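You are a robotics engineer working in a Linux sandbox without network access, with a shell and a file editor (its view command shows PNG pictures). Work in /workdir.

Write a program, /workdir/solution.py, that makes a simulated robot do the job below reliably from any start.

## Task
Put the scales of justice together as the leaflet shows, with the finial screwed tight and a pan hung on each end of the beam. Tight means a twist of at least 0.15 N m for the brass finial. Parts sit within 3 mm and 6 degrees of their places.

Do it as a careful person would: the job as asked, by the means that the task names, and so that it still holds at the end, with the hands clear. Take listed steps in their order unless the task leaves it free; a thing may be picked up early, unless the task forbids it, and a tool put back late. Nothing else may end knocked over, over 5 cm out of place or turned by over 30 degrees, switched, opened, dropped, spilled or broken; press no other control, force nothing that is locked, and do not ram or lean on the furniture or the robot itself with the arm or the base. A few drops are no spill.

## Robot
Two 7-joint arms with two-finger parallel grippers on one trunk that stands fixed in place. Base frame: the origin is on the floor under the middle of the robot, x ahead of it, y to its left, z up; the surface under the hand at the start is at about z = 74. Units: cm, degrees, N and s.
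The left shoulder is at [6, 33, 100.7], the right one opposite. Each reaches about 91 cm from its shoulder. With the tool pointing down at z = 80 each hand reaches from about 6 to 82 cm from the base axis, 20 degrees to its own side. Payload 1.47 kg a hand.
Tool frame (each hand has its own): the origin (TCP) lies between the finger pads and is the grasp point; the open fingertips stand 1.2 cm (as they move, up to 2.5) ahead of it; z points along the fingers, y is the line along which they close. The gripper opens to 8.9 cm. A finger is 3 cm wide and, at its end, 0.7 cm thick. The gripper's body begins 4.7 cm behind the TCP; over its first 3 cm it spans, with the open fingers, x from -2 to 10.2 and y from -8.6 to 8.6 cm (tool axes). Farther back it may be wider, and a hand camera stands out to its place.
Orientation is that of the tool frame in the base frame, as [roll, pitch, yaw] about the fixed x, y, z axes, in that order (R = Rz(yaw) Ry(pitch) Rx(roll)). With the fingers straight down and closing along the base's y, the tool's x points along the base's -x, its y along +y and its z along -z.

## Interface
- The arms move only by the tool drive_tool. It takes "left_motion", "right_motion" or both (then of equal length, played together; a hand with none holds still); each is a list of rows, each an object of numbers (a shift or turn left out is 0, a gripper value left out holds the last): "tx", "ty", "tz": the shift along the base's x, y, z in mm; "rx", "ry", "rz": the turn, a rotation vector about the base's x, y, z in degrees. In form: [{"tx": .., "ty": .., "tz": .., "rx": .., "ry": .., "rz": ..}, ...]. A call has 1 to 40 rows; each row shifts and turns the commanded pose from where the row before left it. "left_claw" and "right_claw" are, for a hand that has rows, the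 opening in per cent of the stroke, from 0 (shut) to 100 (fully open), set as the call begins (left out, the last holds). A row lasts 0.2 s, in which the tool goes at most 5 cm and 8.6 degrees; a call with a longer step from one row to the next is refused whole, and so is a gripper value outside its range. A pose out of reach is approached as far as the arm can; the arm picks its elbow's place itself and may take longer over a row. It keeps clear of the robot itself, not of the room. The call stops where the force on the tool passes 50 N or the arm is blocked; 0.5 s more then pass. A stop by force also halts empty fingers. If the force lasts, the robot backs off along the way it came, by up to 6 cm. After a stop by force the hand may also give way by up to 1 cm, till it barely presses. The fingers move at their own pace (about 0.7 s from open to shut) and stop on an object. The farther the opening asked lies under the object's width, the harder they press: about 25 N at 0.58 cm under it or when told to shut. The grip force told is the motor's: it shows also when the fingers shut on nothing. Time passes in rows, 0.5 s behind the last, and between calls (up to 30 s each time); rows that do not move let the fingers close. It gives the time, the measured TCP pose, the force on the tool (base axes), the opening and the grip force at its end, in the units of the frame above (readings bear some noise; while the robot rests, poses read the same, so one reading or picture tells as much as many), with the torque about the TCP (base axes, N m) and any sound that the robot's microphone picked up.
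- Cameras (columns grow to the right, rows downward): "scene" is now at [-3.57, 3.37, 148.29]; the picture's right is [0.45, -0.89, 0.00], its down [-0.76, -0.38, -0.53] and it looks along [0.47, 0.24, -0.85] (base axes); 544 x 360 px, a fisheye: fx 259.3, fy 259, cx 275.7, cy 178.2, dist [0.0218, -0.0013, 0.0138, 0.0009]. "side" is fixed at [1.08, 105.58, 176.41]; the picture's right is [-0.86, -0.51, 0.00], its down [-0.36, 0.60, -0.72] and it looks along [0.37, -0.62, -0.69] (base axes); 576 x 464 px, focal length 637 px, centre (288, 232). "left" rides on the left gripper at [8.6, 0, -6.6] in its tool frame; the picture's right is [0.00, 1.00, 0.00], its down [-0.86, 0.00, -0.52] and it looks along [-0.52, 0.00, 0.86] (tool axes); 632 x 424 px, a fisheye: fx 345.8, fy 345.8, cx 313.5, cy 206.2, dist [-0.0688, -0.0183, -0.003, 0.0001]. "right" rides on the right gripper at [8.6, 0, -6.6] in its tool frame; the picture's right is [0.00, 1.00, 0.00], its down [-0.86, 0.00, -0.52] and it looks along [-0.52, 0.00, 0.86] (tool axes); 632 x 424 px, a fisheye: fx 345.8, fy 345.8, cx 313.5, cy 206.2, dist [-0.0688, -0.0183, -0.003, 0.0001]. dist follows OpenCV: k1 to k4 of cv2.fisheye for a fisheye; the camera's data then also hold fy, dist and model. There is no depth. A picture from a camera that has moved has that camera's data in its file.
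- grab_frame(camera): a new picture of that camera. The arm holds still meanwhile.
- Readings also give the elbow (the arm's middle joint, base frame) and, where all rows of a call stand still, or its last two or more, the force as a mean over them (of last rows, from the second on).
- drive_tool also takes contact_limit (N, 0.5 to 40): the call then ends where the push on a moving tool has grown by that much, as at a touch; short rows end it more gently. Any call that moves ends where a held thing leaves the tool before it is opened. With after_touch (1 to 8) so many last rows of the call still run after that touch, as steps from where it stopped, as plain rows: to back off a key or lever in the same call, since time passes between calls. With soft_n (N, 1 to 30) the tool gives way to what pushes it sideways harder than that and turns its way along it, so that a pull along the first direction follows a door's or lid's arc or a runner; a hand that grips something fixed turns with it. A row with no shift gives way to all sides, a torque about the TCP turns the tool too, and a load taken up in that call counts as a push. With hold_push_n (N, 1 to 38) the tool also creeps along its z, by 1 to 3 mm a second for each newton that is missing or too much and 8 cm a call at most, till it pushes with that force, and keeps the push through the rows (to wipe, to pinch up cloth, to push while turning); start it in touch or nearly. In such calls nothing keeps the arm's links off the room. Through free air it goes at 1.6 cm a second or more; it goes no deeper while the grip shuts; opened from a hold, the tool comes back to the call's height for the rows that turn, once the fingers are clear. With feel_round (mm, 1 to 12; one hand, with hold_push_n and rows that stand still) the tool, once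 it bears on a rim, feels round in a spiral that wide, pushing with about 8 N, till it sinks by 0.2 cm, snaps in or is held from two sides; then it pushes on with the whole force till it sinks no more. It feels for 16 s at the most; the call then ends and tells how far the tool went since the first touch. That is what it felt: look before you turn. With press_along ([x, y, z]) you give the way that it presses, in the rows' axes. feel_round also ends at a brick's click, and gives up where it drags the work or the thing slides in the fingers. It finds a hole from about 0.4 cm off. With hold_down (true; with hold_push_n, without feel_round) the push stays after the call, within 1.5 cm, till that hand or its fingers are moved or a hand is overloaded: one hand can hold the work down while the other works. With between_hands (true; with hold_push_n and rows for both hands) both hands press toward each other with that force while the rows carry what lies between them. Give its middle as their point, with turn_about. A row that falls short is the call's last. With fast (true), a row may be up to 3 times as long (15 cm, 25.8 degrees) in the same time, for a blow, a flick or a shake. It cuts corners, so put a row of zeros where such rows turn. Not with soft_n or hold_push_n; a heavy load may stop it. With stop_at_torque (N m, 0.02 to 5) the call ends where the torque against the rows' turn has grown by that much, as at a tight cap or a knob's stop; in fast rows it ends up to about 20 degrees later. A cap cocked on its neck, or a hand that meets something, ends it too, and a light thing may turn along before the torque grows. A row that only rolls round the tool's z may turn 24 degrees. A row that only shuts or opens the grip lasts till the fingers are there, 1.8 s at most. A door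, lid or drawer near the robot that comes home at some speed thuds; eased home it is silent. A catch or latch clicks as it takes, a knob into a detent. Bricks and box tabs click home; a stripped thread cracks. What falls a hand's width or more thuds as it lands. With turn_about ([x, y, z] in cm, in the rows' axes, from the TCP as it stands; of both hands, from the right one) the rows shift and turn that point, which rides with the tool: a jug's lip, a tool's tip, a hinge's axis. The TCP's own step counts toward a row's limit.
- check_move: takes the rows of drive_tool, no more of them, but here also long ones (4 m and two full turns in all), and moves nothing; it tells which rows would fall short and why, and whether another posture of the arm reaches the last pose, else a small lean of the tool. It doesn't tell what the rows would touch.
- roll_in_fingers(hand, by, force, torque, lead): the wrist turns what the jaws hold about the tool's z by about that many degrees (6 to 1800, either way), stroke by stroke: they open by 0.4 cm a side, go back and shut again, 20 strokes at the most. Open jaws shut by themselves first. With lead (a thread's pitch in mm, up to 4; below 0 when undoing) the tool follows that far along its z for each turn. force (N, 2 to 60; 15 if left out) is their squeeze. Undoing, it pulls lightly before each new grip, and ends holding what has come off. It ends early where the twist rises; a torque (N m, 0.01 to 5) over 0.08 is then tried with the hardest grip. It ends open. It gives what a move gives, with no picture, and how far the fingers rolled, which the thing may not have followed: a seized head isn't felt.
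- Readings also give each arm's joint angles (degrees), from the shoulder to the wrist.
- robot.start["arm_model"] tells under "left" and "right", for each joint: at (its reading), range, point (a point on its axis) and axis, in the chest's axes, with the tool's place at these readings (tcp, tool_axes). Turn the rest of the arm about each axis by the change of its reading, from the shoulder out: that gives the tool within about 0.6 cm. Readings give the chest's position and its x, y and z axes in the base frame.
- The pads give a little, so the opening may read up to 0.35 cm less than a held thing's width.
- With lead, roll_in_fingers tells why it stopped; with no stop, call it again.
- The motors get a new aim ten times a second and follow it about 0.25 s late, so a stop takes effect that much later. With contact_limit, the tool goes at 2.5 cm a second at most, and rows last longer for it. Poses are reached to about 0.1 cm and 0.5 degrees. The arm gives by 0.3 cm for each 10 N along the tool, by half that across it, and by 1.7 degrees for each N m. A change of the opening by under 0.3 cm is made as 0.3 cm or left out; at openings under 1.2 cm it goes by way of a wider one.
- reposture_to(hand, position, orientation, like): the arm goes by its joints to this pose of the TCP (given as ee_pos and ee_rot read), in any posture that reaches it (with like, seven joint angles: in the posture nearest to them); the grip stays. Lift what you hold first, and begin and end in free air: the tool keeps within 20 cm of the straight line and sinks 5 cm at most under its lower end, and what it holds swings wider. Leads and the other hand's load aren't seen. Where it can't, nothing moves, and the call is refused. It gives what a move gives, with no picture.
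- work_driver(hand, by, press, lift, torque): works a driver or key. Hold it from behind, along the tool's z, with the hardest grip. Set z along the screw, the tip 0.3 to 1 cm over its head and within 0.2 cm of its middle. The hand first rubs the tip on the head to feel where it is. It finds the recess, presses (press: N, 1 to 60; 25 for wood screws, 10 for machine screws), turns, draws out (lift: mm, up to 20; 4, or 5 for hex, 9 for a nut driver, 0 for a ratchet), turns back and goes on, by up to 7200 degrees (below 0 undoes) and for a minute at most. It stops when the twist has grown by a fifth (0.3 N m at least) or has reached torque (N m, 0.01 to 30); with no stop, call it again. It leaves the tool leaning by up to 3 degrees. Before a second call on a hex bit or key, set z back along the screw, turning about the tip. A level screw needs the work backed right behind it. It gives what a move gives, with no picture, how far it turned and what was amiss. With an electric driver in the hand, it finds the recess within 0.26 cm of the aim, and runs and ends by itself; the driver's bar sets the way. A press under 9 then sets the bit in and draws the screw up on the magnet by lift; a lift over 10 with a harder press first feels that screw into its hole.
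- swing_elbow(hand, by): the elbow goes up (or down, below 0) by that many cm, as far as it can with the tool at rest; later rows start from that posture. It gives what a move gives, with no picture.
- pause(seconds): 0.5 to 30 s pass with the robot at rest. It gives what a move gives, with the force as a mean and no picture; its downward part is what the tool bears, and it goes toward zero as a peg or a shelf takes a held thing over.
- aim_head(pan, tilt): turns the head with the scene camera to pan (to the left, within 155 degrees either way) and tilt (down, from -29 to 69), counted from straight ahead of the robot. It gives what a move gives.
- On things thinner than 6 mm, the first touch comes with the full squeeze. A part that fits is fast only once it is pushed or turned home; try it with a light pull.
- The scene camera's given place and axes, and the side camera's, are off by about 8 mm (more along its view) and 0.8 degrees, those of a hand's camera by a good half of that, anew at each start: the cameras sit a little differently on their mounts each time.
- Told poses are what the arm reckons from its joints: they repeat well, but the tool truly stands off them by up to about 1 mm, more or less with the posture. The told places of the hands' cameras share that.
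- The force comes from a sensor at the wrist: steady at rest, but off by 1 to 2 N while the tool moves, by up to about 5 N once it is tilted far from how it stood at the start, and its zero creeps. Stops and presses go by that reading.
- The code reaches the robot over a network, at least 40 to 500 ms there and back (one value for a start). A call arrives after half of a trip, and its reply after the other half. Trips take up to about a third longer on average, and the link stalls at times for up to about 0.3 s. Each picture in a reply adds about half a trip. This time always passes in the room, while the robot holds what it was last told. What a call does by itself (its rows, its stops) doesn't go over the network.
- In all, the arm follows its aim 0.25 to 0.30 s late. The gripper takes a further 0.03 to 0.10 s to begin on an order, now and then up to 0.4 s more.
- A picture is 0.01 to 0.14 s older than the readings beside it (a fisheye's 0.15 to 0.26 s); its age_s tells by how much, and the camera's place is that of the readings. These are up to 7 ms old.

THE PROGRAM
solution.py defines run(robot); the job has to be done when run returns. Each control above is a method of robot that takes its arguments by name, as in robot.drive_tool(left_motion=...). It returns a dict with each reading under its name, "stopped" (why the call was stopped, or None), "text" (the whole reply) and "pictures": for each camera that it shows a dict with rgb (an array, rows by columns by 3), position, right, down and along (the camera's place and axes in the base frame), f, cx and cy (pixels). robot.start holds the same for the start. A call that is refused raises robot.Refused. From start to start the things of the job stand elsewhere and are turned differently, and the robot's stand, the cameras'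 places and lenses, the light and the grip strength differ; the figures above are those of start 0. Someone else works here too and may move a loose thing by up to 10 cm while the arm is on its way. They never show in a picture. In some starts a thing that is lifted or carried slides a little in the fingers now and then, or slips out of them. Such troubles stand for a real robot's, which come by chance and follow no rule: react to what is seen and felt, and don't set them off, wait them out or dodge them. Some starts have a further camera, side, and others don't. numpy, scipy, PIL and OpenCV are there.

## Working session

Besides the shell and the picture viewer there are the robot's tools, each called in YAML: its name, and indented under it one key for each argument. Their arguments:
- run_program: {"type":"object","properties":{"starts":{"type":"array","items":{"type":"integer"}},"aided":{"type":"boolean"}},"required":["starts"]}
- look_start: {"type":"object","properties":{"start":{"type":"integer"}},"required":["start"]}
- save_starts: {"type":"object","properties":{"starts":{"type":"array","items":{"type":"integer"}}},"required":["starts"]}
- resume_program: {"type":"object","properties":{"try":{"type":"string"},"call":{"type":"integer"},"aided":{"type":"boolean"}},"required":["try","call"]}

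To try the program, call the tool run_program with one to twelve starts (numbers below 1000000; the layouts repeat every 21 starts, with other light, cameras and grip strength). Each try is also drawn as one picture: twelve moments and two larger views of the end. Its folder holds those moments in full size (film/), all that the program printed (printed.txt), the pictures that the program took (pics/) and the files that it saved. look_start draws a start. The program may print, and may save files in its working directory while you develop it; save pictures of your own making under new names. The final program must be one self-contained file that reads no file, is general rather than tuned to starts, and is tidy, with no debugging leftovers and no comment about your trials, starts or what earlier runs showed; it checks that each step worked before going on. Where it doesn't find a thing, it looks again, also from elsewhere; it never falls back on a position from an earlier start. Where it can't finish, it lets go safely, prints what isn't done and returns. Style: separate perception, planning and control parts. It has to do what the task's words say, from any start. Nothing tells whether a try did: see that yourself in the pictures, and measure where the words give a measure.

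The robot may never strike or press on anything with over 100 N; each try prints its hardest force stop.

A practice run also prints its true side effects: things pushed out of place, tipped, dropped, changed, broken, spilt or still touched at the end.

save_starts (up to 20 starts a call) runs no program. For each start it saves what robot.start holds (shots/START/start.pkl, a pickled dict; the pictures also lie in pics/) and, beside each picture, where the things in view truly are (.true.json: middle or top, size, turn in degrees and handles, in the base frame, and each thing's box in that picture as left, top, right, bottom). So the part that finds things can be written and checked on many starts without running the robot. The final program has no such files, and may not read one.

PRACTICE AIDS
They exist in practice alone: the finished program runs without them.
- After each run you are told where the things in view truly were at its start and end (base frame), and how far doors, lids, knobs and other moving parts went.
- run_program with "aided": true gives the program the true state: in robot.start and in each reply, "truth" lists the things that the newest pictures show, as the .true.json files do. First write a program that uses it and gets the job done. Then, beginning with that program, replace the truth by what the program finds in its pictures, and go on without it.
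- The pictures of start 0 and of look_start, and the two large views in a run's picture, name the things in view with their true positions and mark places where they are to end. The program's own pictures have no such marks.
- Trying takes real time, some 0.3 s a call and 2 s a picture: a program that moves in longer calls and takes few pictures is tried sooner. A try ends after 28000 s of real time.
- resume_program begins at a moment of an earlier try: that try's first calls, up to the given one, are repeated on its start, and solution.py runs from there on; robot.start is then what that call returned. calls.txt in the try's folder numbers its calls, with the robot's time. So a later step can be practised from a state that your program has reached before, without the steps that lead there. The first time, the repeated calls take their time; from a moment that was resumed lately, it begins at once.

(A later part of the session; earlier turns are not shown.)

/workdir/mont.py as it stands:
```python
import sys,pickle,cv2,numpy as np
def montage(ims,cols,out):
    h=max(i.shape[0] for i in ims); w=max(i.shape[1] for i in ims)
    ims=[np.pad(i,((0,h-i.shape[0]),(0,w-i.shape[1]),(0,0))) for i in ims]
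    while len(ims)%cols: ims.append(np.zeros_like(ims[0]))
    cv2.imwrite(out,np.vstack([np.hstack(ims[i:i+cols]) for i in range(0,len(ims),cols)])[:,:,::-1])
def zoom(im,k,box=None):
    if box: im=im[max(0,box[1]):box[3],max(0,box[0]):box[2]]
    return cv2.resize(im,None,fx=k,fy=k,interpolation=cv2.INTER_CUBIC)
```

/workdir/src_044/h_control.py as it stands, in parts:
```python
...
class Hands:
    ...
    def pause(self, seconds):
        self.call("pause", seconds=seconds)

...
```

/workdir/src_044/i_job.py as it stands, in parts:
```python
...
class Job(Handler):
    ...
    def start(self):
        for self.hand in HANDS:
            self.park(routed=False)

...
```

run_program:
  starts: [123,124,125,126,127,128,129,130,131,132,133,134]

```text
start 123: the program ran to its end; ended at 727 s after 260 calls; force stops 0; side effects: none; picture: runs/044_start123/film.png
truly, at the start (base frame, cm): marble plinth middle [68.5, 5.4, 82.2], turned -9.0 degrees; reeded column middle [67.9, 33.0, 79.5], turned 103.0 degrees; balance beam middle [75.1, -11.7, 75.2], turned 108.0 degrees; hanging pan middle [73.2, 22.6, 78.3], turned -8.0 degrees; hanging pan middle [61.0, -25.1, 78.3], turned 92.0 degrees; brass finial middle [53.2, 13.0, 75.2], turned 128.0 degrees
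truly, at the end (base frame, cm): marble plinth middle [64.2, 5.5, 82.2], turned -9.0 degrees; reeded column middle [64.2, 5.5, 82.5], turned 114.0 degrees; balance beam middle [64.2, 5.5, 89.2], turned 171.0 degrees; hanging pan middle [72.6, 4.2, 85.8], turned -9.0 degrees; hanging pan middle [55.9, 6.7, 85.8], turned 172.0 degrees; brass finial middle [64.2, 5.5, 90.9], turned 177.0 degrees
the column sits 1.8 mm and 0.2 degrees from its place
the beam sits 0.7 mm and 0.2 degrees from its place
the finial sits 0.2 mm and 0.1 degrees from its place
the finial is home and bears a twist of over 0.15 N m
the pan sits 1.8 mm and 0.1 degrees from its place
the pan has left the fingers
the pan sits 0.4 mm and 0.8 degrees from its place
the pan sits 1.9 mm and 0.6 degrees from its place
the pan sits 0.4 mm and 0.7 degrees from its place
The scales are put together.

start 124: the program ran to its end; ended at 971 s after 354 calls; force stops 0; side effects: none; picture: runs/044_start124/film.png
truly, at the start (base frame, cm): marble plinth middle [35.9, 19.9, 82.2], turned -39.0 degrees; reeded column middle [56.1, 10.9, 79.5], turned -52.0 degrees; balance beam middle [47.4, -1.0, 75.2], turned 146.0 degrees; hanging pan middle [67.7, 23.6, 78.3], turned -83.0 degrees; hanging pan middle [69.6, -26.0, 78.3], turned -167.0 degrees; brass finial middle [48.2, 11.9, 75.2], turned -165.0 degrees
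truly, at the end (base frame, cm): marble plinth middle [36.0, 20.2, 82.2], turned -36.0 degrees; reeded column middle [35.9, 20.1, 82.5], turned -103.0 degrees; balance beam middle [35.9, 20.2, 89.2], turned 144.0 degrees; hanging pan middle [42.8, 15.1, 85.8], turned -36.0 degrees; hanging pan middle [29.0, 25.2, 85.8], turned 142.0 degrees; brass finial middle [36.0, 20.2, 90.9], turned -165.0 degrees
the column sits 0.7 mm and 0.2 degrees from its place
the beam sits 1.6 mm and 0.1 degrees from its place
the finial sits 0.4 mm and 0.3 degrees from its place
the finial is home and bears a twist of over 0.15 N m
the pan sits 2.3 mm and 0.7 degrees from its place
the pan has left the fingers
the pan has left the fingers
the pan sits 1.7 mm and 2.1 degrees from its place
the pan sits 0.4 mm and 0.3 degrees from its place
the pan sits 1.7 mm and 1.9 degrees from its place
The scales are put together.

start 125: the program ran to its end; ended at 657 s after 213 calls; force stops 0; side effects: none; picture: runs/044_start125/film.png
truly, at the start (base frame, cm): marble plinth middle [64.3, 14.3, 82.2], turned 17.0 degrees; reeded column middle [56.4, 43.5, 79.5], turned 65.0 degrees; balance beam middle [45.4, 7.7, 75.2], turned -178.0 degrees; hanging pan middle [65.3, 33.3, 78.3], turned -74.0 degrees; hanging pan middle [70.1, -15.0, 78.3], turned -60.0 degrees; brass finial middle [63.9, 43.3, 75.2], turned -55.0 degrees
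truly, at the end (base frame, cm): marble plinth middle [64.3, 14.3, 82.2], turned 16.0 degrees; reeded column middle [64.2, 14.4, 82.5], turned 83.0 degrees; balance beam middle [64.2, 14.3, 89.2], turned -164.0 degrees; hanging pan middle [56.1, 12.0, 85.8], turned -164.0 degrees; hanging pan middle [72.4, 16.6, 85.8], turned -164.0 degrees; brass finial middle [64.3, 14.3, 90.9], turned -96.0 degrees
the column sits 1.4 mm and 0.4 degrees from its place
the beam sits 0.4 mm and 0.6 degrees from its place
the finial has left the fingers
the finial sits 0.3 mm and 0.3 degrees from its place
the finial is home and bears a twist of over 0.15 N m
the pan sits 1.0 mm and 0.7 degrees from its place
the pan sits 0.8 mm and 0.2 degrees from its place
the pan sits 1.9 mm and 0.2 degrees from its place
the pan sits 0.5 mm and 0.5 degrees from its place
The scales are put together.

start 126: the program ran to its end; ended at 940 s after 333 calls; force stops 0; side effects: none; picture: runs/044_start126/film.png
truly, at the start (base frame, cm): marble plinth middle [66.9, 18.4, 82.2], turned -72.0 degrees; reeded column middle [76.3, 30.8, 79.5], turned -131.0 degrees; balance beam middle [46.7, 16.6, 75.2], turned 3.0 degrees; hanging pan middle [59.5, 62.9, 78.3], turned -24.0 degrees; hanging pan middle [54.7, -2.0, 78.3], turned 138.0 degrees; brass finial middle [66.5, 37.7, 75.2], turned 56.0 degrees
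truly, at the end (base frame, cm): marble plinth middle [66.9, 18.4, 82.2], turned -72.0 degrees; reeded column middle [66.9, 18.4, 82.5], turned 176.0 degrees; balance beam middle [66.9, 18.5, 89.2], turned -72.0 degrees; hanging pan middle [69.7, 10.4, 85.8], turned -70.0 degrees; hanging pan middle [64.3, 26.5, 85.8], turned 108.0 degrees; brass finial middle [66.9, 18.4, 90.9], turned -139.0 degrees
the column has left the fingers
the column sits 0.2 mm and 0.2 degrees from its place
the left hand stayed 2.3 cm and 0 degrees short (stopped in row 12 (left hand): the force on the tool changed by as much as was asked; the commanded pose now lies on the row's line, as far along as the tool got)
the beam is not where it was
the beam sits 0.9 mm and 0.2 degrees from its place
the finial has left the fingers
the finial sits 0.5 mm and 0.2 degrees from its place
the finial is home and bears a twist of over 0.15 N m
the pan sits 1.0 mm and 1.0 degrees from its place
the pan sits 2.0 mm and 0.9 degrees from its place
the pan sits 0.5 mm and 0.2 degrees from its place
the pan sits 1.0 mm and 2.1 degrees from its place
The scales are put together.

start 127: the program ran to its end; ended at 1073 s after 375 calls; force stops 0; side effects: none; picture: runs/044_start127/film.png
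truly, at the start (base frame, cm): marble plinth middle [59.0, 25.1, 82.2], turned 112.0 degrees; reeded column middle [57.7, 39.0, 79.5], turned 55.0 degrees; balance beam middle [57.7, -1.6, 75.2], turned 73.0 degrees; hanging pan middle [42.3, 24.2, 78.3], turned -116.0 degrees; hanging pan middle [73.9, 27.4, 78.3], turned -65.0 degrees; brass finial middle [69.0, 59.1, 75.2], turned 104.0 degrees
truly, at the end (base frame, cm): marble plinth middle [59.0, 25.1, 82.2], turned 112.0 degrees; reeded column middle [59.1, 25.2, 82.5], turned -13.0 degrees; balance beam middle [59.1, 25.1, 89.2], turned -69.0 degrees; hanging pan middle [55.9, 33.0, 85.8], turned -69.0 degrees; hanging pan middle [62.1, 17.1, 85.8], turned -69.0 degrees; brass finial middle [59.0, 25.1, 90.9], turned -88.0 degrees
the column sits 0.5 mm and 0.2 degrees from its place
the beam sits 0.6 mm and 0.1 degrees from its place
the finial has left the fingers
the finial has left the fingers
the finial sits 0.2 mm and 0.3 degrees from its place
the finial is home and bears a twist of over 0.15 N m
the pan sits 0.8 mm and 1.6 degrees from its place
the fingers closed to 0.0 cm where the pan should be
the pan has left the fingers
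the pan has left the fingers
the pan has shifted in the fingers
the right hand stayed 0.8 cm and 1 degrees short (None)
the right hand stayed 0.8 cm and 1 degrees short (None)
the right hand stayed 0.8 cm and 1 degrees short (None)
the pan has left the fingers
the pan sits 1.3 mm and 2.2 degrees from its place
the pan sits 1.1 mm and 1.1 degrees from its place
the pan sits 1.3 mm and 0.4 degrees from its place
The scales are put together.

start 128: the program ran to its end; ended at 601 s after 191 calls; force stops 0; side effects: none; picture: runs/044_start128/film.png
truly, at the start (base frame, cm): marble plinth middle [47.4, -6.8, 82.2], turned 146.0 degrees; reeded column middle [79.6, 44.4, 79.5], turned 61.0 degrees; balance beam middle [69.8, -5.7, 75.2], turned 145.0 degrees; hanging pan middle [76.9, 32.2, 78.3], turned -74.0 degrees; hanging pan middle [76.3, 19.2, 78.3], turned -119.0 degrees; brass finial middle [48.8, 16.7, 75.2], turned -136.0 degrees
truly, at the end (base frame, cm): marble plinth middle [47.4, -6.7, 82.2], turned 147.0 degrees; reeded column middle [47.4, -6.8, 82.5], turned 14.0 degrees; balance beam middle [47.4, -6.7, 89.2], turned 145.0 degrees; hanging pan middle [40.3, -1.8, 85.8], turned -35.0 degrees; hanging pan middle [54.3, -11.6, 85.8], turned -35.0 degrees; brass finial middle [47.4, -6.7, 90.9], turned 108.0 degrees
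the column sits 0.9 mm and 0.2 degrees from its place
the beam sits 1.1 mm and 0.3 degrees from its place
the finial sits 0.5 mm and 0.1 degrees from its place
the finial is home and bears a twist of over 0.15 N m
the pan sits 1.3 mm and 0.9 degrees from its place
the pan sits 1.1 mm and 0.3 degrees from its place
the pan sits 2.7 mm and 0.8 degrees from its place
the pan sits 1.2 mm and 0.3 degrees from its place
The scales are put together.

start 129: the program ran to its end; ended at 885 s after 362 calls; force stops 0; side effects: sj finial on the floor; picture: runs/044_start129/film.png
truly, at the start (base frame, cm): marble plinth middle [50.8, 32.4, 82.2], turned -134.0 degrees; reeded column middle [72.1, 12.8, 79.5], turned -125.0 degrees; balance beam middle [66.4, 0.4, 75.2], turned -41.0 degrees; hanging pan middle [53.4, 11.2, 78.3], turned 86.0 degrees; hanging pan middle [44.3, -15.0, 78.3], turned -26.0 degrees; brass finial middle [77.0, 28.8, 75.2], turned -13.0 degrees
truly, at the end (base frame, cm): marble plinth middle [50.8, 32.4, 82.2], turned -134.0 degrees; reeded column middle [50.7, 32.4, 82.5], turned -78.0 degrees; balance beam middle [50.7, 32.4, 89.2], turned 45.0 degrees; hanging pan middle [53.4, 11.2, 78.3], turned 86.0 degrees; hanging pan middle [44.3, -15.0, 78.3], turned -26.0 degrees; brass finial middle [45.6, 39.4, 1.2], turned -163.0 degrees
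the column sits 0.7 mm and 0.2 degrees from its place
the beam sits 0.1 mm and 0.5 degrees from its place
the fingers closed to 0.0 cm where the finial should be
the finial has left the fingers
not found: finial
not found: finial
not found: finial
not found: finial
Not done: finial, tightening, pan, pan, inspection

start 130: the program ran to its end; ended at 784 s after 256 calls; force stops 0; side effects: none; picture: runs/044_start130/film.png
truly, at the start (base frame, cm): marble plinth middle [66.0, 13.1, 82.2], turned -96.0 degrees; reeded column middle [71.7, 30.9, 79.5], turned -142.0 degrees; balance beam middle [61.3, -6.2, 75.2], turned 104.0 degrees; hanging pan middle [72.3, 40.7, 78.3], turned 85.0 degrees; hanging pan middle [48.2, 18.5, 78.3], turned -33.0 degrees; brass finial middle [61.7, 53.0, 75.2], turned -1.0 degrees
truly, at the end (base frame, cm): marble plinth middle [65.9, 13.1, 82.2], turned -96.0 degrees; reeded column middle [66.1, 13.1, 82.5], turned -78.0 degrees; balance beam middle [66.0, 13.1, 89.2], turned -95.0 degrees; hanging pan middle [65.1, 4.7, 85.8], turned 85.0 degrees; hanging pan middle [66.8, 21.5, 85.8], turned -96.0 degrees; brass finial middle [65.9, 13.1, 90.9], turned 167.0 degrees
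the column sits 2.3 mm and 0.3 degrees from its place
the beam has left the fingers
the beam sits 0.3 mm and 0.3 degrees from its place
the finial sits 0.5 mm and 0.2 degrees from its place
the finial is home and bears a twist of over 0.15 N m
the fingers closed to 0.0 cm where the pan should be
the pan sits 1.6 mm and 0.4 degrees from its place
the pan has left the fingers
the pan sits 1.7 mm and 1.8 degrees from its place
the pan sits 1.3 mm and 1.7 degrees from its place
the pan sits 0.8 mm and 0.5 degrees from its place
The scales are put together.

start 131: the program ran to its end; ended at 526 s after 175 calls; force stops 0; side effects: none; picture: runs/044_start131/film.png
truly, at the start (base frame, cm): marble plinth middle [76.4, 19.8, 82.2], turned 98.0 degrees; reeded column middle [70.9, 7.6, 79.5], turned 5.0 degrees; balance beam middle [66.6, -5.0, 75.2], turned 168.0 degrees; hanging pan middle [59.0, 33.8, 78.3], turned -142.0 degrees; hanging pan middle [66.1, -25.1, 78.3], turned -56.0 degrees; brass finial middle [53.4, 25.1, 75.2], turned 134.0 degrees
truly, at the end (base frame, cm): marble plinth middle [73.3, 19.8, 82.2], turned 98.0 degrees; reeded column middle [73.3, 19.9, 82.5], turned 13.0 degrees; balance beam middle [73.3, 19.8, 89.2], turned 97.0 degrees; hanging pan middle [72.2, 28.3, 85.8], turned -83.0 degrees; hanging pan middle [74.4, 11.4, 85.8], turned -82.0 degrees; brass finial middle [73.3, 19.8, 90.9], turned 139.0 degrees
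the column sits 1.2 mm and 0.1 degrees from its place
the beam sits 0.6 mm and 0.1 degrees from its place
the finial sits 0.4 mm and 0.2 degrees from its place
the finial is home and bears a twist of over 0.15 N m
the pan sits 1.9 mm and 0.6 degrees from its place
the pan sits 1.3 mm and 1.0 degrees from its place
the pan sits 1.7 mm and 1.2 degrees from its place
the pan sits 0.2 mm and 0.5 degrees from its place
The scales are put together.

start 132: the program ran to its end; ended at 717 s after 246 calls; force stops 0; side effects: none; picture: runs/044_start132/film.png
truly, at the start (base frame, cm): marble plinth middle [65.4, 21.3, 82.2], turned 159.0 degrees; reeded column middle [46.3, 24.5, 79.5], turned 150.0 degrees; balance beam middle [71.1, -4.0, 75.2], turned 85.0 degrees; hanging pan middle [57.0, 37.0, 78.3], turned -1.0 degrees; hanging pan middle [61.5, -3.2, 78.3], turned -38.0 degrees; brass finial middle [79.7, 13.8, 75.2], turned 76.0 degrees
truly, at the end (base frame, cm): marble plinth middle [65.4, 21.3, 82.2], turned 159.0 degrees; reeded column middle [65.4, 21.3, 82.5], turned 137.0 degrees; balance beam middle [65.4, 21.3, 89.2], turned 158.0 degrees; hanging pan middle [73.3, 18.2, 85.8], turned -22.0 degrees; hanging pan middle [57.5, 24.3, 85.8], turned -22.0 degrees; brass finial middle [65.4, 21.3, 90.9], turned -178.0 degrees
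the column sits 0.4 mm and 0.2 degrees from its place
the beam sits 0.5 mm and 0.4 degrees from its place
the finial sits 0.2 mm and 0.2 degrees from its place
the finial is home and bears a twist of over 0.15 N m
the pan sits 1.2 mm and 0.5 degrees from its place
the pan sits 0.7 mm and 0.3 degrees from its place
the pan sits 1.1 mm and 1.2 degrees from its place
the pan is not seen in its place
the pan cannot be drawn off the scales that way
the pan sits 2.9 mm and 0.4 degrees from its place
the pan sits 1.3 mm and 1.4 degrees from its place
the pan sits 0.6 mm and 0.3 degrees from its place
The scales are put together.

start 133: the program ran to its end; ended at 595 s after 203 calls; force stops 0; side effects: none; picture: runs/044_start133/film.png
truly, at the start (base frame, cm): marble plinth middle [70.0, 1.7, 82.2], turned 91.0 degrees; reeded column middle [76.5, 22.6, 79.5], turned -10.0 degrees; balance beam middle [44.3, 5.9, 75.2], turned -154.0 degrees; hanging pan middle [54.1, 31.8, 78.3], turned -88.0 degrees; hanging pan middle [47.4, -10.6, 78.3], turned -79.0 degrees; brass finial middle [68.2, 37.8, 75.2], turned 127.0 degrees
truly, at the end (base frame, cm): marble plinth middle [66.4, -0.9, 82.2], turned 91.0 degrees; reeded column middle [66.4, -0.8, 82.5], turned -10.0 degrees; balance beam middle [66.4, -0.9, 89.2], turned 92.0 degrees; hanging pan middle [66.2, 7.5, 85.8], turned -88.0 degrees; hanging pan middle [66.6, -9.4, 85.8], turned -89.0 degrees; brass finial middle [66.4, -0.9, 90.9], turned 134.0 degrees
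the column sits 1.3 mm and 0.2 degrees from its place
the beam sits 0.5 mm and 0.1 degrees from its place
the finial sits 0.7 mm and 0.2 degrees from its place
the finial is home and bears a twist of over 0.15 N m
the pan sits 2.6 mm and 0.7 degrees from its place
the pan sits 1.2 mm and 0.5 degrees from its place
the pan sits 1.7 mm and 1.1 degrees from its place
the pan sits 1.3 mm and 0.4 degrees from its place
The scales are put together.

start 134: the program ran to its end; ended at 543 s after 177 calls; force stops 0; side effects: none; picture: runs/044_start134/film.png
truly, at the start (base frame, cm): marble plinth middle [59.8, 11.3, 82.2], turned -63.0 degrees; reeded column middle [80.1, 11.6, 79.5], turned -24.0 degrees; balance beam middle [69.2, -11.7, 75.2], turned -145.0 degrees; hanging pan middle [78.1, 28.7, 78.3], turned 44.0 degrees; hanging pan middle [62.3, -29.7, 78.3], turned -35.0 degrees; brass finial middle [61.3, 42.0, 75.2], turned 83.0 degrees
truly, at the end (base frame, cm): marble plinth middle [59.8, 11.3, 82.2], turned -63.0 degrees; reeded column middle [59.8, 11.4, 82.5], turned -72.0 degrees; balance beam middle [59.8, 11.4, 89.2], turned -63.0 degrees; hanging pan middle [55.9, 18.9, 85.8], turned 117.0 degrees; hanging pan middle [63.6, 3.7, 85.8], turned -64.0 degrees; brass finial middle [59.8, 11.3, 90.9], turned 145.0 degrees
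the column sits 2.5 mm and 0.2 degrees from its place
the beam sits 0.7 mm and 0.3 degrees from its place
the finial sits 0.2 mm and 0.0 degrees from its place
the finial is home and bears a twist of over 0.15 N m
the pan sits 2.2 mm and 0.7 degrees from its place
the pan sits 1.0 mm and 0.2 degrees from its place
the pan sits 0.8 mm and 0.1 degrees from its place
the pan sits 1.0 mm and 0.2 degrees from its place
The scales are put together.
```

```bash
cd /workdir && ls runs/044_start129/pics | grep png | head -50 | tr '\n' ' '; echo; awk '$2>200 && $2<420' runs/044_start129/calls.txt | grep -v pause | awk '{printf "%s:%s:%s ",$1,$2,substr($4,1,5)}'; ls runs/044_start129/film; cat drops.py
```

```text
000_left.png 000_right.png 000_scene.png 000_side.png 009_right.png 013_right.png 017_right.png 024_left.png 028_left.png 032_left.png 037_left.png 046_left.png 050_left.png 059_left.png 064_left.png 072_left.png 075_left.png 082_left.png 087_left.png 095_left.png 099_left.png 107_left.png 114_left.png 121_right.png 130_right.png 133_right.png 137_right.png 143_left.png 147_left.png 150_left.png 154_left.png 157_left.png 160_left.png 166_left.png 171_right.png 174_right.png 178_right.png 183_right.png 189_left.png 192_left.png 195_left.png 201_left.png 205_left.png 208_left.png 211_left.png 217_right.png 220_right.png 223_right.png 229_right.png 232_right.png 
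81:207.6:drive 82:208.4:drive 84:209.7:grab_ 85:211.8:drive 86:214.4:drive 87:215.5:drive 88:218.4:drive 90:219.7:grab_ 91:227.8:drive 92:229.1:repos 93:230.4:drive 94:235.5:drive 96:236.8:grab_ 97:238.2:drive 98:242.3:drive 99:243.4:drive 100:247.9:drive 101:249.8:drive 102:252.9:drive 104:254.2:grab_ 105:257.5:drive 107:258.8:grab_ 108:265.1:drive 110:266.4:grab_ 111:270.6:drive 112:271.7:repos 113:273.0:drive 114:275.4:drive 116:276.6:grab_ 117:280.7:drive 119:282.0:grab_ 120:288.3:drive 122:289.5:grab_ 123:301.3:drive 125:302.7:grab_ 126:305.3:drive 128:306.6:grab_ 129:310.0:drive 131:311.4:grab_ 132:315.3:drive 133:317.0:repos 134:320.3:drive 136:321.6:grab_ 137:325.1:drive 138:325.9:repos 139:328.7:drive 141:330.0:grab_ 142:332.7:drive 144:333.9:grab_ 145:338.4:drive 147:339.7:grab_ 148:344.6:drive 149:346.4:repos 150:350.7:drive 152:352.0:grab_ 153:375.2:drive 154:376.1:repos 155:379.8:drive 157:381.0:grab_ 158:384.1:drive 160:385.4:grab_ 161:388.7:drive 163:390.0:grab_ 164:393.6:drive 165:395.1:repos 166:399.3:drive 168:400.6:grab_ 169:418.6:drive 171:419.9:grab_ 00_0s.png
01_28s.png
02_74s.png
03_99s.png
04_132s.png
05_175s.png
06_250s.png
07_320s.png
08_419s.png
09_539s.png
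10_731s.png
11_885s.png
import glob,re,numpy as np
rows=[]
for f in sorted(glob.glob('runs/*/out.txt')):
    L=open(f).read().split('\n')
    for i,l in enumerate(L):
        m=re.match(r'the (\w+) has left the fingers',l)
        if not m: continue
        k=m.group(1); j=i
        while not L[j].startswith('   #'): j-=1
        p=re.search(r'-> p\[([^\]]*)\]',L[j]); p=np.array(eval(p.group(1))); row=re.search(r'stopped in row (\d+)',L[j]); n=re.search(r"motion': (\d+)",L[j])
        where=None
        before=[np.array(list(map(float,x.split()))) for b in L[:i][::-1] if b.startswith('  survey') for x in re.findall(k+r' \[([^\]]*)\]',b)][:2] if k=='pan' else []
        for l2 in L[i+1:]:
            if l2.startswith(('  survey','  search')):
                c=[(np.array(list(map(float,x.split()))),float(le)) for x,le in re.findall(k+r' \[([^\]]*)\] yaw \S+ lean ([\d.]+)',l2)]
                c=[x for x in c if not(x[1]<1 and any(np.linalg.norm(x[0]-b)<1 for b in before))]
                if c: where=min(c,key=lambda x:np.linalg.norm(x[0]-p)); 
            if l2.startswith(('  choose','not found','Not done')): break
        rows.append((k,p[2]-74,f[5:-8],p,row and row.group(1),n and n.group(1),where))
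for k,h,f,p,r,n,w in sorted(rows,key=lambda r:r[:2]):
    print('%-7s h%5.1f %-12s at %s row %s/%s -> %s'%(k,h,f,p[:2].round(),r,n,'LOST' if w is None else '%5.1f cm %s lean %.0f'%(np.linalg.norm((w[0]-p)[:2]),w[0].round(),w[1])))
```

View /workdir/runs/044_start129/film.png

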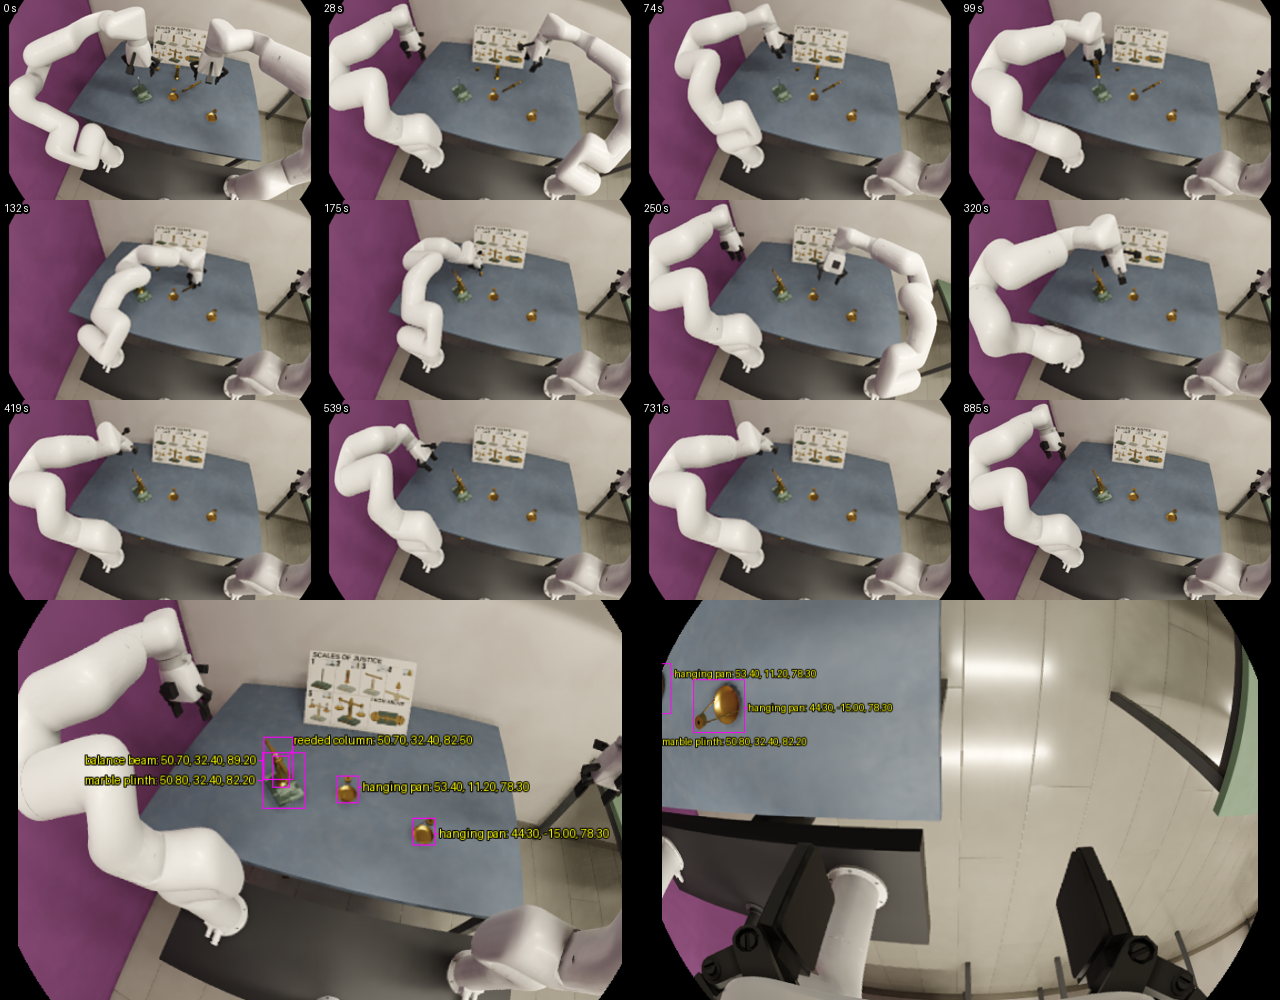

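```bash
cd /workdir && python drops.py | grep finial; cat > solution.py <<'EOF'
def run(robot):
    print(robot.start["text"][:900])
    for i in range(4):
        r = robot.grab_frame(camera="scene")
        print(r.get("time_s"), [t for t in r.get("truth") or [] if "finial" in t["name"]])
    print(robot.pause(seconds=4)["text"][-300:])
EOF
```

```text
finial  h  4.2 026_start33  at [48.  7.] row None/5 ->   2.8 cm [51.  8. 74.] lean 0
finial  h  5.2 026_start63  at [52. -4.] row 21/21 ->   2.4 cm [53. -2. 74.] lean 0
finial  h  5.5 024_start41  at [49. -7.] row 26/26 ->   7.5 cm [47.  1. 75.] lean 90
finial  h  6.3 026_start48  at [ 46. -16.] row 23/23 ->  10.9 cm [ 57. -15.  75.] lean 90
finial  h  6.5 024_start38  at [51. 31.] row 6/22 ->   5.3 cm [55. 34. 75.] lean 90
finial  h  8.4 030_start41  at [43.  7.] row 5/30 ->   0.3 cm [43.  7. 74.] lean 0
finial  h  8.9 033_start93  at [58. 20.] row 6/32 ->   2.4 cm [56. 19. 75.] lean 90
finial  h  9.6 030_start33  at [47. 18.] row 6/31 ->   3.2 cm [47. 15. 75.] lean 90
finial  h  9.7 033_start93  at [38. 24.] row 6/28 ->   7.8 cm [44. 19. 75.] lean 90
finial  h  9.8 026_start56  at [ 48. -16.] row 19/21 ->  27.1 cm [ 70. -33.  75.] lean 92
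finial  h  9.8 025_start54  at [48.  8.] row 23/25 ->  13.9 cm [48. -6. 74.] lean 0
finial  h  9.8 039_start57  at [42.  8.] row 6/34 ->   2.5 cm [40.  8. 75.] lean 90
finial  h 10.3 025_start35  at [ 45. -11.] row 38/40 ->  27.8 cm [ 22. -27.  75.] lean 90
finial  h 11.4 030_start41  at [43.  7.] row 7/30 ->   0.2 cm [43.  7. 74.] lean 0
finial  h 11.5 039_start57  at [42.  8.] row 7/34 ->   8.1 cm [36. 13. 75.] lean 90
finial  h 11.8 039_start102 at [53. 13.] row 7/34 ->   3.0 cm [56. 12. 75.] lean 90
finial  h 11.9 030_start84  at [66. 37.] row 8/38 ->   0.7 cm [66. 36. 75.] lean 90
finial  h 12.8 026_start33  at [34. 13.] row 5/25 ->   2.9 cm [32. 15. 75.] lean 90
finial  h 12.8 025_start33  at [47.  8.] row 23/26 ->  32.7 cm [ 40. -24.  75.] lean 90
finial  h 13.1 026_start61  at [ 51. -12.] row 5/22 ->   2.8 cm [ 48. -13.  75.] lean 90
finial  h 13.1 026_start57  at [57.  7.] row 5/18 ->   5.7 cm [63. 10. 75.] lean 90
finial  h 13.2 026_start63  at [55. -4.] row 5/22 ->   3.0 cm [52. -4. 75.] lean 90
finial  h 13.5 024_start38  at [55. 46.] row 5/27 ->   4.9 cm [59. 43. 75.] lean 90
finial  h 13.5 027_start66  at [49. -3.] row 18/21 ->  15.7 cm [ 61. -14.  75.] lean 90
finial  h 13.7 022_start36  at [42.  8.] row 15/18 ->  13.5 cm [54.  2. 75.] lean 90
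finial  h 13.7 026_start63  at [50.  5.] row 10/20 ->  13.6 cm [50. 18. 75.] lean 90
finial  h 13.7 022_start36  at [43.  7.] row 9/12 ->   2.6 cm [45.  5. 75.] lean 90
finial  h 13.7 026_start63  at [51. 32.] row 9/30 ->  21.7 cm [38. 15. 75.] lean 90
finial  h 13.7 024_start41  at [67. 33.] row 9/27 ->  12.3 cm [57. 40. 75.] lean 90
finial  h 13.7 039_start109 at [60. 52.] row 10/40 ->  15.1 cm [75. 52. 75.] lean 90
finial  h 13.8 024_start35  at [ 57. -16.] row 5/20 ->   7.6 cm [ 50. -12.  75.] lean 90
finial  h 14.1 030_start57  at [46.  7.] row 17/27 ->  11.5 cm [43. 18. 75.] lean 90
finial  h 14.2 026_start63  at [55. -8.] row 9/15 ->  11.6 cm [65. -2. 75.] lean 90
finial  h 14.3 030_start41  at [46.  3.] row 40/40 ->   5.0 cm [43.  7. 74.] lean 0
finial  h 14.3 023_start21  at [44. 20.] row 14/18 ->  20.4 cm [62. 30. 75.] lean 90
finial  h 14.3 025_start54  at [47. 17.] row 8/26 ->  12.0 cm [54. 26. 75.] lean 90
finial  h 14.3 026_start56  at [ 65. -23.] row 8/13 ->   6.7 cm [ 67. -30.  74.] lean 0
finial  h 14.5 023_start30  at [58. 22.] row 6/27 ->  18.1 cm [55. 40. 75.] lean 90
finial  h 14.6 026_start63  at [51. -4.] row 7/27 ->  12.1 cm [42.  5. 75.] lean 90
finial  h 14.6 025_start48  at [ 43. -10.] row 21/28 ->  15.1 cm [ 43. -25.  75.] lean 90
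finial  h 14.7 026_start33  at [47. 13.] row 17/23 ->  14.4 cm [34.  7. 75.] lean 90
finial  h 15.0 026_start33  at [49. 11.] row 13/23 ->  14.2 cm [42. 24. 75.] lean 90
finial  h 15.0 026_start57  at [47.  4.] row 8/22 ->   7.9 cm [54.  7. 75.] lean 90
finial  h 15.0 025_start48  at [ 30. -25.] row 14/30 -> LOST
finial  h 15.5 025_start35  at [ 46. -12.] row 5/15 ->   0.3 cm [ 46. -12.  74.] lean 0
finial  h 15.5 026_start33  at [50.  8.] row 5/15 ->   1.3 cm [49.  9. 74.] lean 0
finial  h 16.2 026_start63  at [53. -2.] row 6/15 ->   3.3 cm [56. -1. 75.] lean 90
finial  h 16.3 024_start38  at [50. -4.] row 6/19 ->   6.8 cm [47.  2. 74.] lean 0
finial  h 16.7 024_start39  at [ 42. -12.] row 6/17 ->   2.9 cm [ 43. -10.  75.] lean 90
finial  h 17.9 025_start54  at [48. -6.] row 6/19 ->  10.8 cm [55.  2. 75.] lean 90
finial  h 19.4 026_start56  at [76. 13.] row 14/37 ->   4.9 cm [71. 14. 75.] lean 90
finial  h 20.1 026_start61  at [53. -2.] row 10/11 ->  10.2 cm [64. -0. 75.] lean 90
finial  h 20.7 030_start39  at [61.  9.] row 40/40 ->  11.9 cm [53.  1. 74.] lean 0
finial  h 21.0 033_start95  at [65. 11.] row 35/40 ->  30.1 cm [35. 16. 75.] lean 90
finial  h 21.1 024_start41  at [59.  4.] row 11/15 ->  11.3 cm [51. -4. 75.] lean 90
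finial  h 21.2 026_start63  at [63.  5.] row 14/19 ->   2.6 cm [61.  4. 75.] lean 90
finial  h 21.3 025_start54  at [52. -2.] row 9/19 ->   5.9 cm [48. -6. 74.] lean 0
finial  h 21.5 023_start22  at [57.  1.] row 10/18 ->   5.9 cm [55. -5. 74.] lean 0
finial  h 21.7 026_start33  at [54. 10.] row 8/15 ->   4.1 cm [51.  8. 74.] lean 0
finial  h 21.7 026_start33  at [52. 11.] row 8/15 ->  20.9 cm [32. 15. 75.] lean 90
finial  h 24.0 024_start35  at [45. -9.] row 33/40 ->  18.0 cm [ 30. -19.  75.] lean 90
finial  h 24.8 026_start63  at [54. 15.] row 11/16 ->  20.7 cm [52. -5. 76.] lean 115
```

resume_program:
  try: "044_start129"
  call: 100
  aided: true

```text
start 129: the program ran to its end; ended at 253 s after 5 calls; force stops 0; side effects: sj finial on the floor; picture: runs/045_start129/film.png
truly, at the start (base frame, cm): marble plinth middle [50.8, 32.4, 82.2], turned -134.0 degrees; reeded column middle [72.1, 12.8, 79.5], turned -125.0 degrees; balance beam middle [66.4, 0.4, 75.2], turned -41.0 degrees; hanging pan middle [53.4, 11.2, 78.3], turned 86.0 degrees; hanging pan middle [44.3, -15.0, 78.3], turned -26.0 degrees; brass finial middle [77.0, 28.8, 75.2], turned -13.0 degrees
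truly, at the end (base frame, cm): marble plinth middle [50.8, 32.4, 82.2], turned -134.0 degrees; reeded column middle [50.7, 32.4, 82.5], turned -78.0 degrees; balance beam middle [50.7, 32.4, 89.2], turned 45.0 degrees; hanging pan middle [53.4, 11.2, 78.3], turned 86.0 degrees; hanging pan middle [44.3, -15.0, 78.3], turned -26.0 degrees; brass finial middle [45.6, 39.4, 1.2], turned -163.0 degrees
time_s: 247.9
left_ee_pos: [44.01, 52.02, 108.01]
left_ee_rot: [180.0, -0.2, -0.2]
left_contact_force: [-0.5, -0.2, 0.4]
left_wrist_torque: [0.03, -0.07, 0.01]
left_grip_width: 3.83
left_gripper_force: 0.1
left_joint angles: [-26.2, -10.6, -0.4, 109.7, 0.0, 80.7, -26.8]
left_elbow: [5.81, 32.92, 130.5]
right_ee_pos: [50.66, 3.5, 95.34]
right_ee_rot: [-165.0, 24.3, 14.2]
right_contact_force: [-0.6, -0.2, 0.4]
right_wrist_torque: [0.05, -0.07, -0.01]
right_grip_width: 0.0
right_gripper_force: 18.8
right_joint angles: [15.5, 40.4, 24.2, 66.3, 7.6, 92.6, 24.9]
right_elbow: [27.19, -24.91, 119.9]
right joints allow a turn about the tool's z of: [160.0, -220.0]
chest position: [-0.0, 0.01, 100.72]
chest axes: [[1.0, 0.0, 0.0], [0.0, 1.0, 0.0], [0.0, 0.0, 1.0]]
head pan, tilt: [15.9, 52.4]
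heard: thud
stopped in row 19 (right hand): the held thing left the tool; the commanded pose is now the me
None [{'name': 'brass finial', 'centre': [20.0, 22.7, 75.4], 'size': [2.5, 2.5, 3.8], 'yaw': -9.0, 'tilt': 115, 'foot_top_z': [73.5, 77.4]}]
None [{'name': 'brass finial', 'centre': [23.7, 23.3, 54.8], 'size': [2.5, 2.5, 3.8], 'yaw': 166.0, 'tilt': 42, 'foot_top_z': [52.5, 57.1]}]
None [{'name': 'brass finial', 'centre': [33.4, 25.6, 5.3], 'size': [2.5, 2.5, 3.8], 'yaw': 138.0, 'tilt': 16, 'foot_top_z': [3.0, 7.5]}]
None [{'name': 'brass finial', 'centre': [41.8, 38.7, 11.7], 'size': [2.5, 2.5, 3.8], 'yaw': 135.0, 'tilt': 103, 'foot_top_z': [9.5, 13.8]}]
.05, -0.03]
right_grip_width: 0.0
right_gripper_force: 18.3
right_joint angles: [15.4, 40.2, 24.2, 66.5, 7.7, 92.4, 24.9]
right_elbow: [27.19, -24.91, 120.02]
chest position: [-0.0, 0.01, 100.72]
chest axes: [[1.0, 0.0, 0.0], [0.0, 1.0, 0.0], [0.0, 0.0, 1.0]]
head pan, tilt: [15.9, 52.4]
heard: thud
```

```bash
cd /workdir && awk '$2>430' runs/044_start132/calls.txt | grep -v pause | awk '{printf "%s:%s:%s ",$1,$2,substr($4,1,5)}'; echo; ls runs/044_start132/pics | grep png | tail -32 | tr '\n' ' '; cat res109.py; cat r109.py | head -40
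```

```text
113:433.5:roll_ 114:453.0:roll_ 115:454.4:drive 116:455.7:drive 117:456.9:drive 118:459.7:drive 120:461.2:grab_ 121:473.4:drive 123:474.9:grab_ 124:476.6:drive 125:480.7:drive 126:482.1:drive 127:486.5:drive 129:488.0:grab_ 130:492.2:drive 132:493.8:grab_ 133:497.3:drive 135:498.9:grab_ 136:501.5:drive 138:503.0:grab_ 139:505.2:drive 140:507.8:drive 141:509.0:drive 142:511.8:drive 144:513.4:grab_ 145:515.9:drive 146:521.4:drive 148:522.9:grab_ 149:526.3:drive 151:527.8:grab_ 152:531.0:drive 154:532.5:grab_ 155:536.9:drive 156:540.0:drive 158:541.5:grab_ 159:543.2:drive 160:547.4:drive 161:548.8:drive 162:556.7:drive 164:558.2:grab_ 165:560.4:drive 166:564.0:drive 168:565.6:grab_ 169:569.2:drive 171:570.7:grab_ 172:573.4:drive 174:574.9:grab_ 175:577.0:drive 176:579.5:drive 177:580.7:drive 178:583.5:drive 180:585.1:grab_ 181:587.4:drive 182:592.6:drive 184:594.2:grab_ 185:598.3:drive 186:600.4:repos 187:603.5:drive 189:605.0:grab_ 190:608.4:drive 192:609.9:grab_ 193:615.4:drive 194:616.8:repos 195:620.5:drive 197:622.0:grab_ 198:625.3:drive 200:626.9:grab_ 201:630.4:drive 203:631.9:grab_ 204:639.8:drive 205:641.1:repos 206:642.5:drive 207:646.6:drive 209:648.1:grab_ 210:649.7:drive 211:653.9:drive 212:655.3:drive 213:657.2:drive 214:658.2:drive 215:660.1:drive 216:662.5:drive 217:664.1:drive 219:665.6:grab_ 220:670.5:drive 222:672.0:grab_ 223:675.3:drive 225:676.9:grab_ 226:679.4:drive 228:681.0:grab_ 229:683.1:drive 230:685.9:drive 231:687.1:drive 232:690.1:drive 234:691.6:grab_ 235:694.1:drive 236:698.4:drive 238:699.9:grab_ 239:703.0:drive 241:704.5:grab_ 242:708.0:drive 244:709.4:grab_ 245:715.1:drive 246:716.7:repos 
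139_left.png 153_left.png 156_left.png 163_left.png 166_left.png 169_left.png 172_left.png 179_left.png 183_left.png 186_left.png 189_left.png 194_left.png 200_left.png 205_left.png 208_left.png 211_left.png 217_left.png 221_left.png 227_left.png 230_left.png 235_left.png 238_left.png 242_left.png 248_left.png 259_left.png 262_left.png 265_left.png 268_left.png 274_left.png 279_left.png 282_left.png 285_left.png 
_init=Job.__init__
def _i(self,robot):
    _init(self,robot); self.scene.mounted.append(('column',shift(z=STEP_TOP))); self.scene.fallen|={'column','beam'}
Job.__init__=_i
PATIENCE=12
_und=Job.undone
Job.undone=lambda s: _und(s) if len(s.scene.mounted)<2 else ()
from dev import *
run='038_start109'
sc,v,d=load(run,7); sc.fallen={'beam','column'}
views=[loadview(run,n,sc) for n in range(1,7)]
_r=Scene._readings
def rr(s,kinds,spot,clues):
    f=list(_r(s,kinds,spot,clues))
    if max(f,key=lambda f:f.score).kind=='beam': print([(x.kind,round(lean(x.pose)),int(x.score),round(x.fill,2)) for x in f if x.kind=='beam'])
    return f
Scene._readings=rr
t=time.time(); sc.survey(views); print([(p.kind,p.middle.round(2),round(p.fit,2),p.perched,round(lean(p.pose))) for p in sc.parts],time.time()-t)
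sc.search(views,[]); print([(p.kind,p.middle.round(2),round(p.fit,2),p.perched,round(lean(p.pose))) for p in sc.parts])
```

```bash
cd /workdir && cat r91.py; sed -n 30,80p dev.py; ls runs/044_start132/pics | grep png | tr '\n' ' '; cat runs/044_start132/pics/227_left.json
```

```text
import os; os.environ['OMP_NUM_THREADS']='1'
exec(open('/workdir/mock.py').read().split("if __name__")[0])
st=pickle.load(open('shots/91/start.pkl','rb'))
class R: start=st
H=Hands(R); job=Job(R); sc=job.scene
mount={h:inv(H.tool(h))@View(h,st['pictures'][h],sc.calibration,np.eye(4),8.9).told for h in HANDS}
def V(name,opening=8.88,run='031_start91'):
    p=json.load(open(f'runs/{run}/pics/{name}.json')); p['rgb']=cv2.imread(f'runs/{run}/pics/{name}.png')[:,:,::-1].copy()
    h=name.split('_')[1]; v=View(h,p,sc.calibration,np.eye(4),opening)
    return View(h,p,sc.calibration,v.told@inv(mount[h]),opening)
def show(): print([(p.kind,p.middle.round(2),round(p.fit,2),p.perched,round(lean(p.pose))) for p in sc.parts],sc.missing,flush=True)
sc.survey([V(n) for n in '010_right 013_right 017_right 023_left 028_left 032_left'.split()]); show(); print(sc.calibration.mean, sc.leaflet.pose[:3,3],heading(sc.leaflet.pose))
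pl=sc.plinth
for k in ('column','beam'): sc.mounted.append((k,inv(pl.pose)@seats(pl,k)[0].pose))
sc.fallen|={'column','finial'}
views=[V(n) for n in '148_left 151_left 155_left 160_right 164_right 167_right'.split()]
sc.survey(views); show()
views+=[V(n) for n in '173_right 176_right 179_right 185_right 190_left 194_left 197_left 200_left'.split()]
sc.survey(views); show()
views+=[V(n) for n in '204_left 207_left 210_left'.split()]
f0=[p for p in sc.parts if p.kind=='finial']
if f0: montage([overlay(v,f0[0].pieces,size=300) for v in views if v.shows(v.project(f0[0].middle))],5,'o91a.png')
sc.search(views,[('finial',s.pose) for s in seats(sc.plinth,'finial')]); show()
f=[p for p in sc.parts if p.kind=='finial'][0]
print(f.pose,f.cloud[:,2].min(),sc.calibration.table)
montage([overlay(v,f.pieces,size=300) for v in views if v.shows(v.project(f.middle))],5,'o91b.png')
pickle.dump(([(p.kind,p.pose,p.perched) for p in sc.parts],sc.mounted,sc.leaflet.pose,sc.calibration.table),open('s91.pkl','wb'))
for o,m in job.ways_to_make_room(f): print(o.kind, m and (m.cost,m.site.pose[:3,3]))
    print()
def load(run,n):
    d=pickle.load(open(f'/workdir/runs/{run}/view{n:03d}.pkl','rb')); s=d['state']; sc=Scene()
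    sc.calibration.mean,sc.calibration.information,sc.calibrated=s['cal'][0].copy(),s['cal'][1].copy(),s['cal'][2]
    sc.parts=[Thing(*p) for p in s['parts']]; sc.mounted+=s['mounted']; sc.fallen=s['fallen']
    if sc.plinth: sc.plinth.mounted=sc.mounted
    sc.held=s['held'] and Thing(*s['held']); sc.leaflet=None if s['leaflet'] is None else Thing('leaflet',s['leaflet'])
    if sc.held: sc.held.pose=d['tool']@inv(s['grasp'][0])
    return sc,loadview(run,n,sc),d
def loadview(run,n,sc):
    d=pickle.load(open(f'/workdir/runs/{run}/view{n:03d}.pkl','rb'))
    p=dict(d['picture']); p['rgb']=cv2.imdecode(p['rgb'],1)
    return View(d['hand'],p,sc.calibration,d['tool'],d['opening'])
def planner(n=0): return Planner(pickle.load(open(f'/workdir/shots/{n}/start.pkl','rb')))
def space(sc,*wo): return Space([t for t in sc.parts+[sc.leaflet] if t and t not in wo],sc.calibration.table)
def rawview(run,name,sc,like,opening):
    """a view from an unaided run's picture; like = a dev pkl of the same start and hand"""
    p=json.load(open(f'/workdir/runs/{run}/pics/{name}.json')); p['rgb']=cv2.imread(f'/workdir/runs/{run}/pics/{name}.png')[:,:,::-1].copy()
    hand=name.split('_')[1]; v0=View(hand,like['picture']|dict(rgb=p['rgb']),sc.calibration,like['tool'],opening)
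    v=View(hand,p,sc.calibration,np.eye(4),opening); tool=v.told@inv(v0.told)@like['tool']
    return View(hand,p,sc.calibration,tool,opening)
000_left.png 000_right.png 000_scene.png 000_side.png 010_right.png 013_right.png 018_right.png 025_left.png 029_left.png 033_left.png 039_left.png 048_left.png 056_left.png 061_left.png 069_left.png 072_left.png 082_left.png 087_left.png 099_left.png 102_left.png 110_left.png 115_left.png 123_left.png 126_left.png 133_left.png 139_left.png 153_left.png 156_left.png 163_left.png 166_left.png 169_left.png 172_left.png 179_left.png 183_left.png 186_left.png 189_left.png 194_left.png 200_left.png 205_left.png 208_left.png 211_left.png 217_left.png 221_left.png 227_left.png 230_left.png 235_left.png 238_left.png 242_left.png 248_left.png 259_left.png 262_left.png 265_left.png 268_left.png 274_left.png 279_left.png 282_left.png 285_left.png {"position": [56.19, 24.57, 110.24], "right": [-0.3379, -0.9411, -0.0008], "down": [-0.941, 0.3378, 0.0203], "along": [-0.0188, 0.0077, -0.9998], "f": 345.8, "cx": 313.5, "cy": 206.2, "fy": 345.8, "dist": [-0.0688, -0.0183, -0.003, 0.0001], "model": "fisheye", "age_s": 0.246}
```

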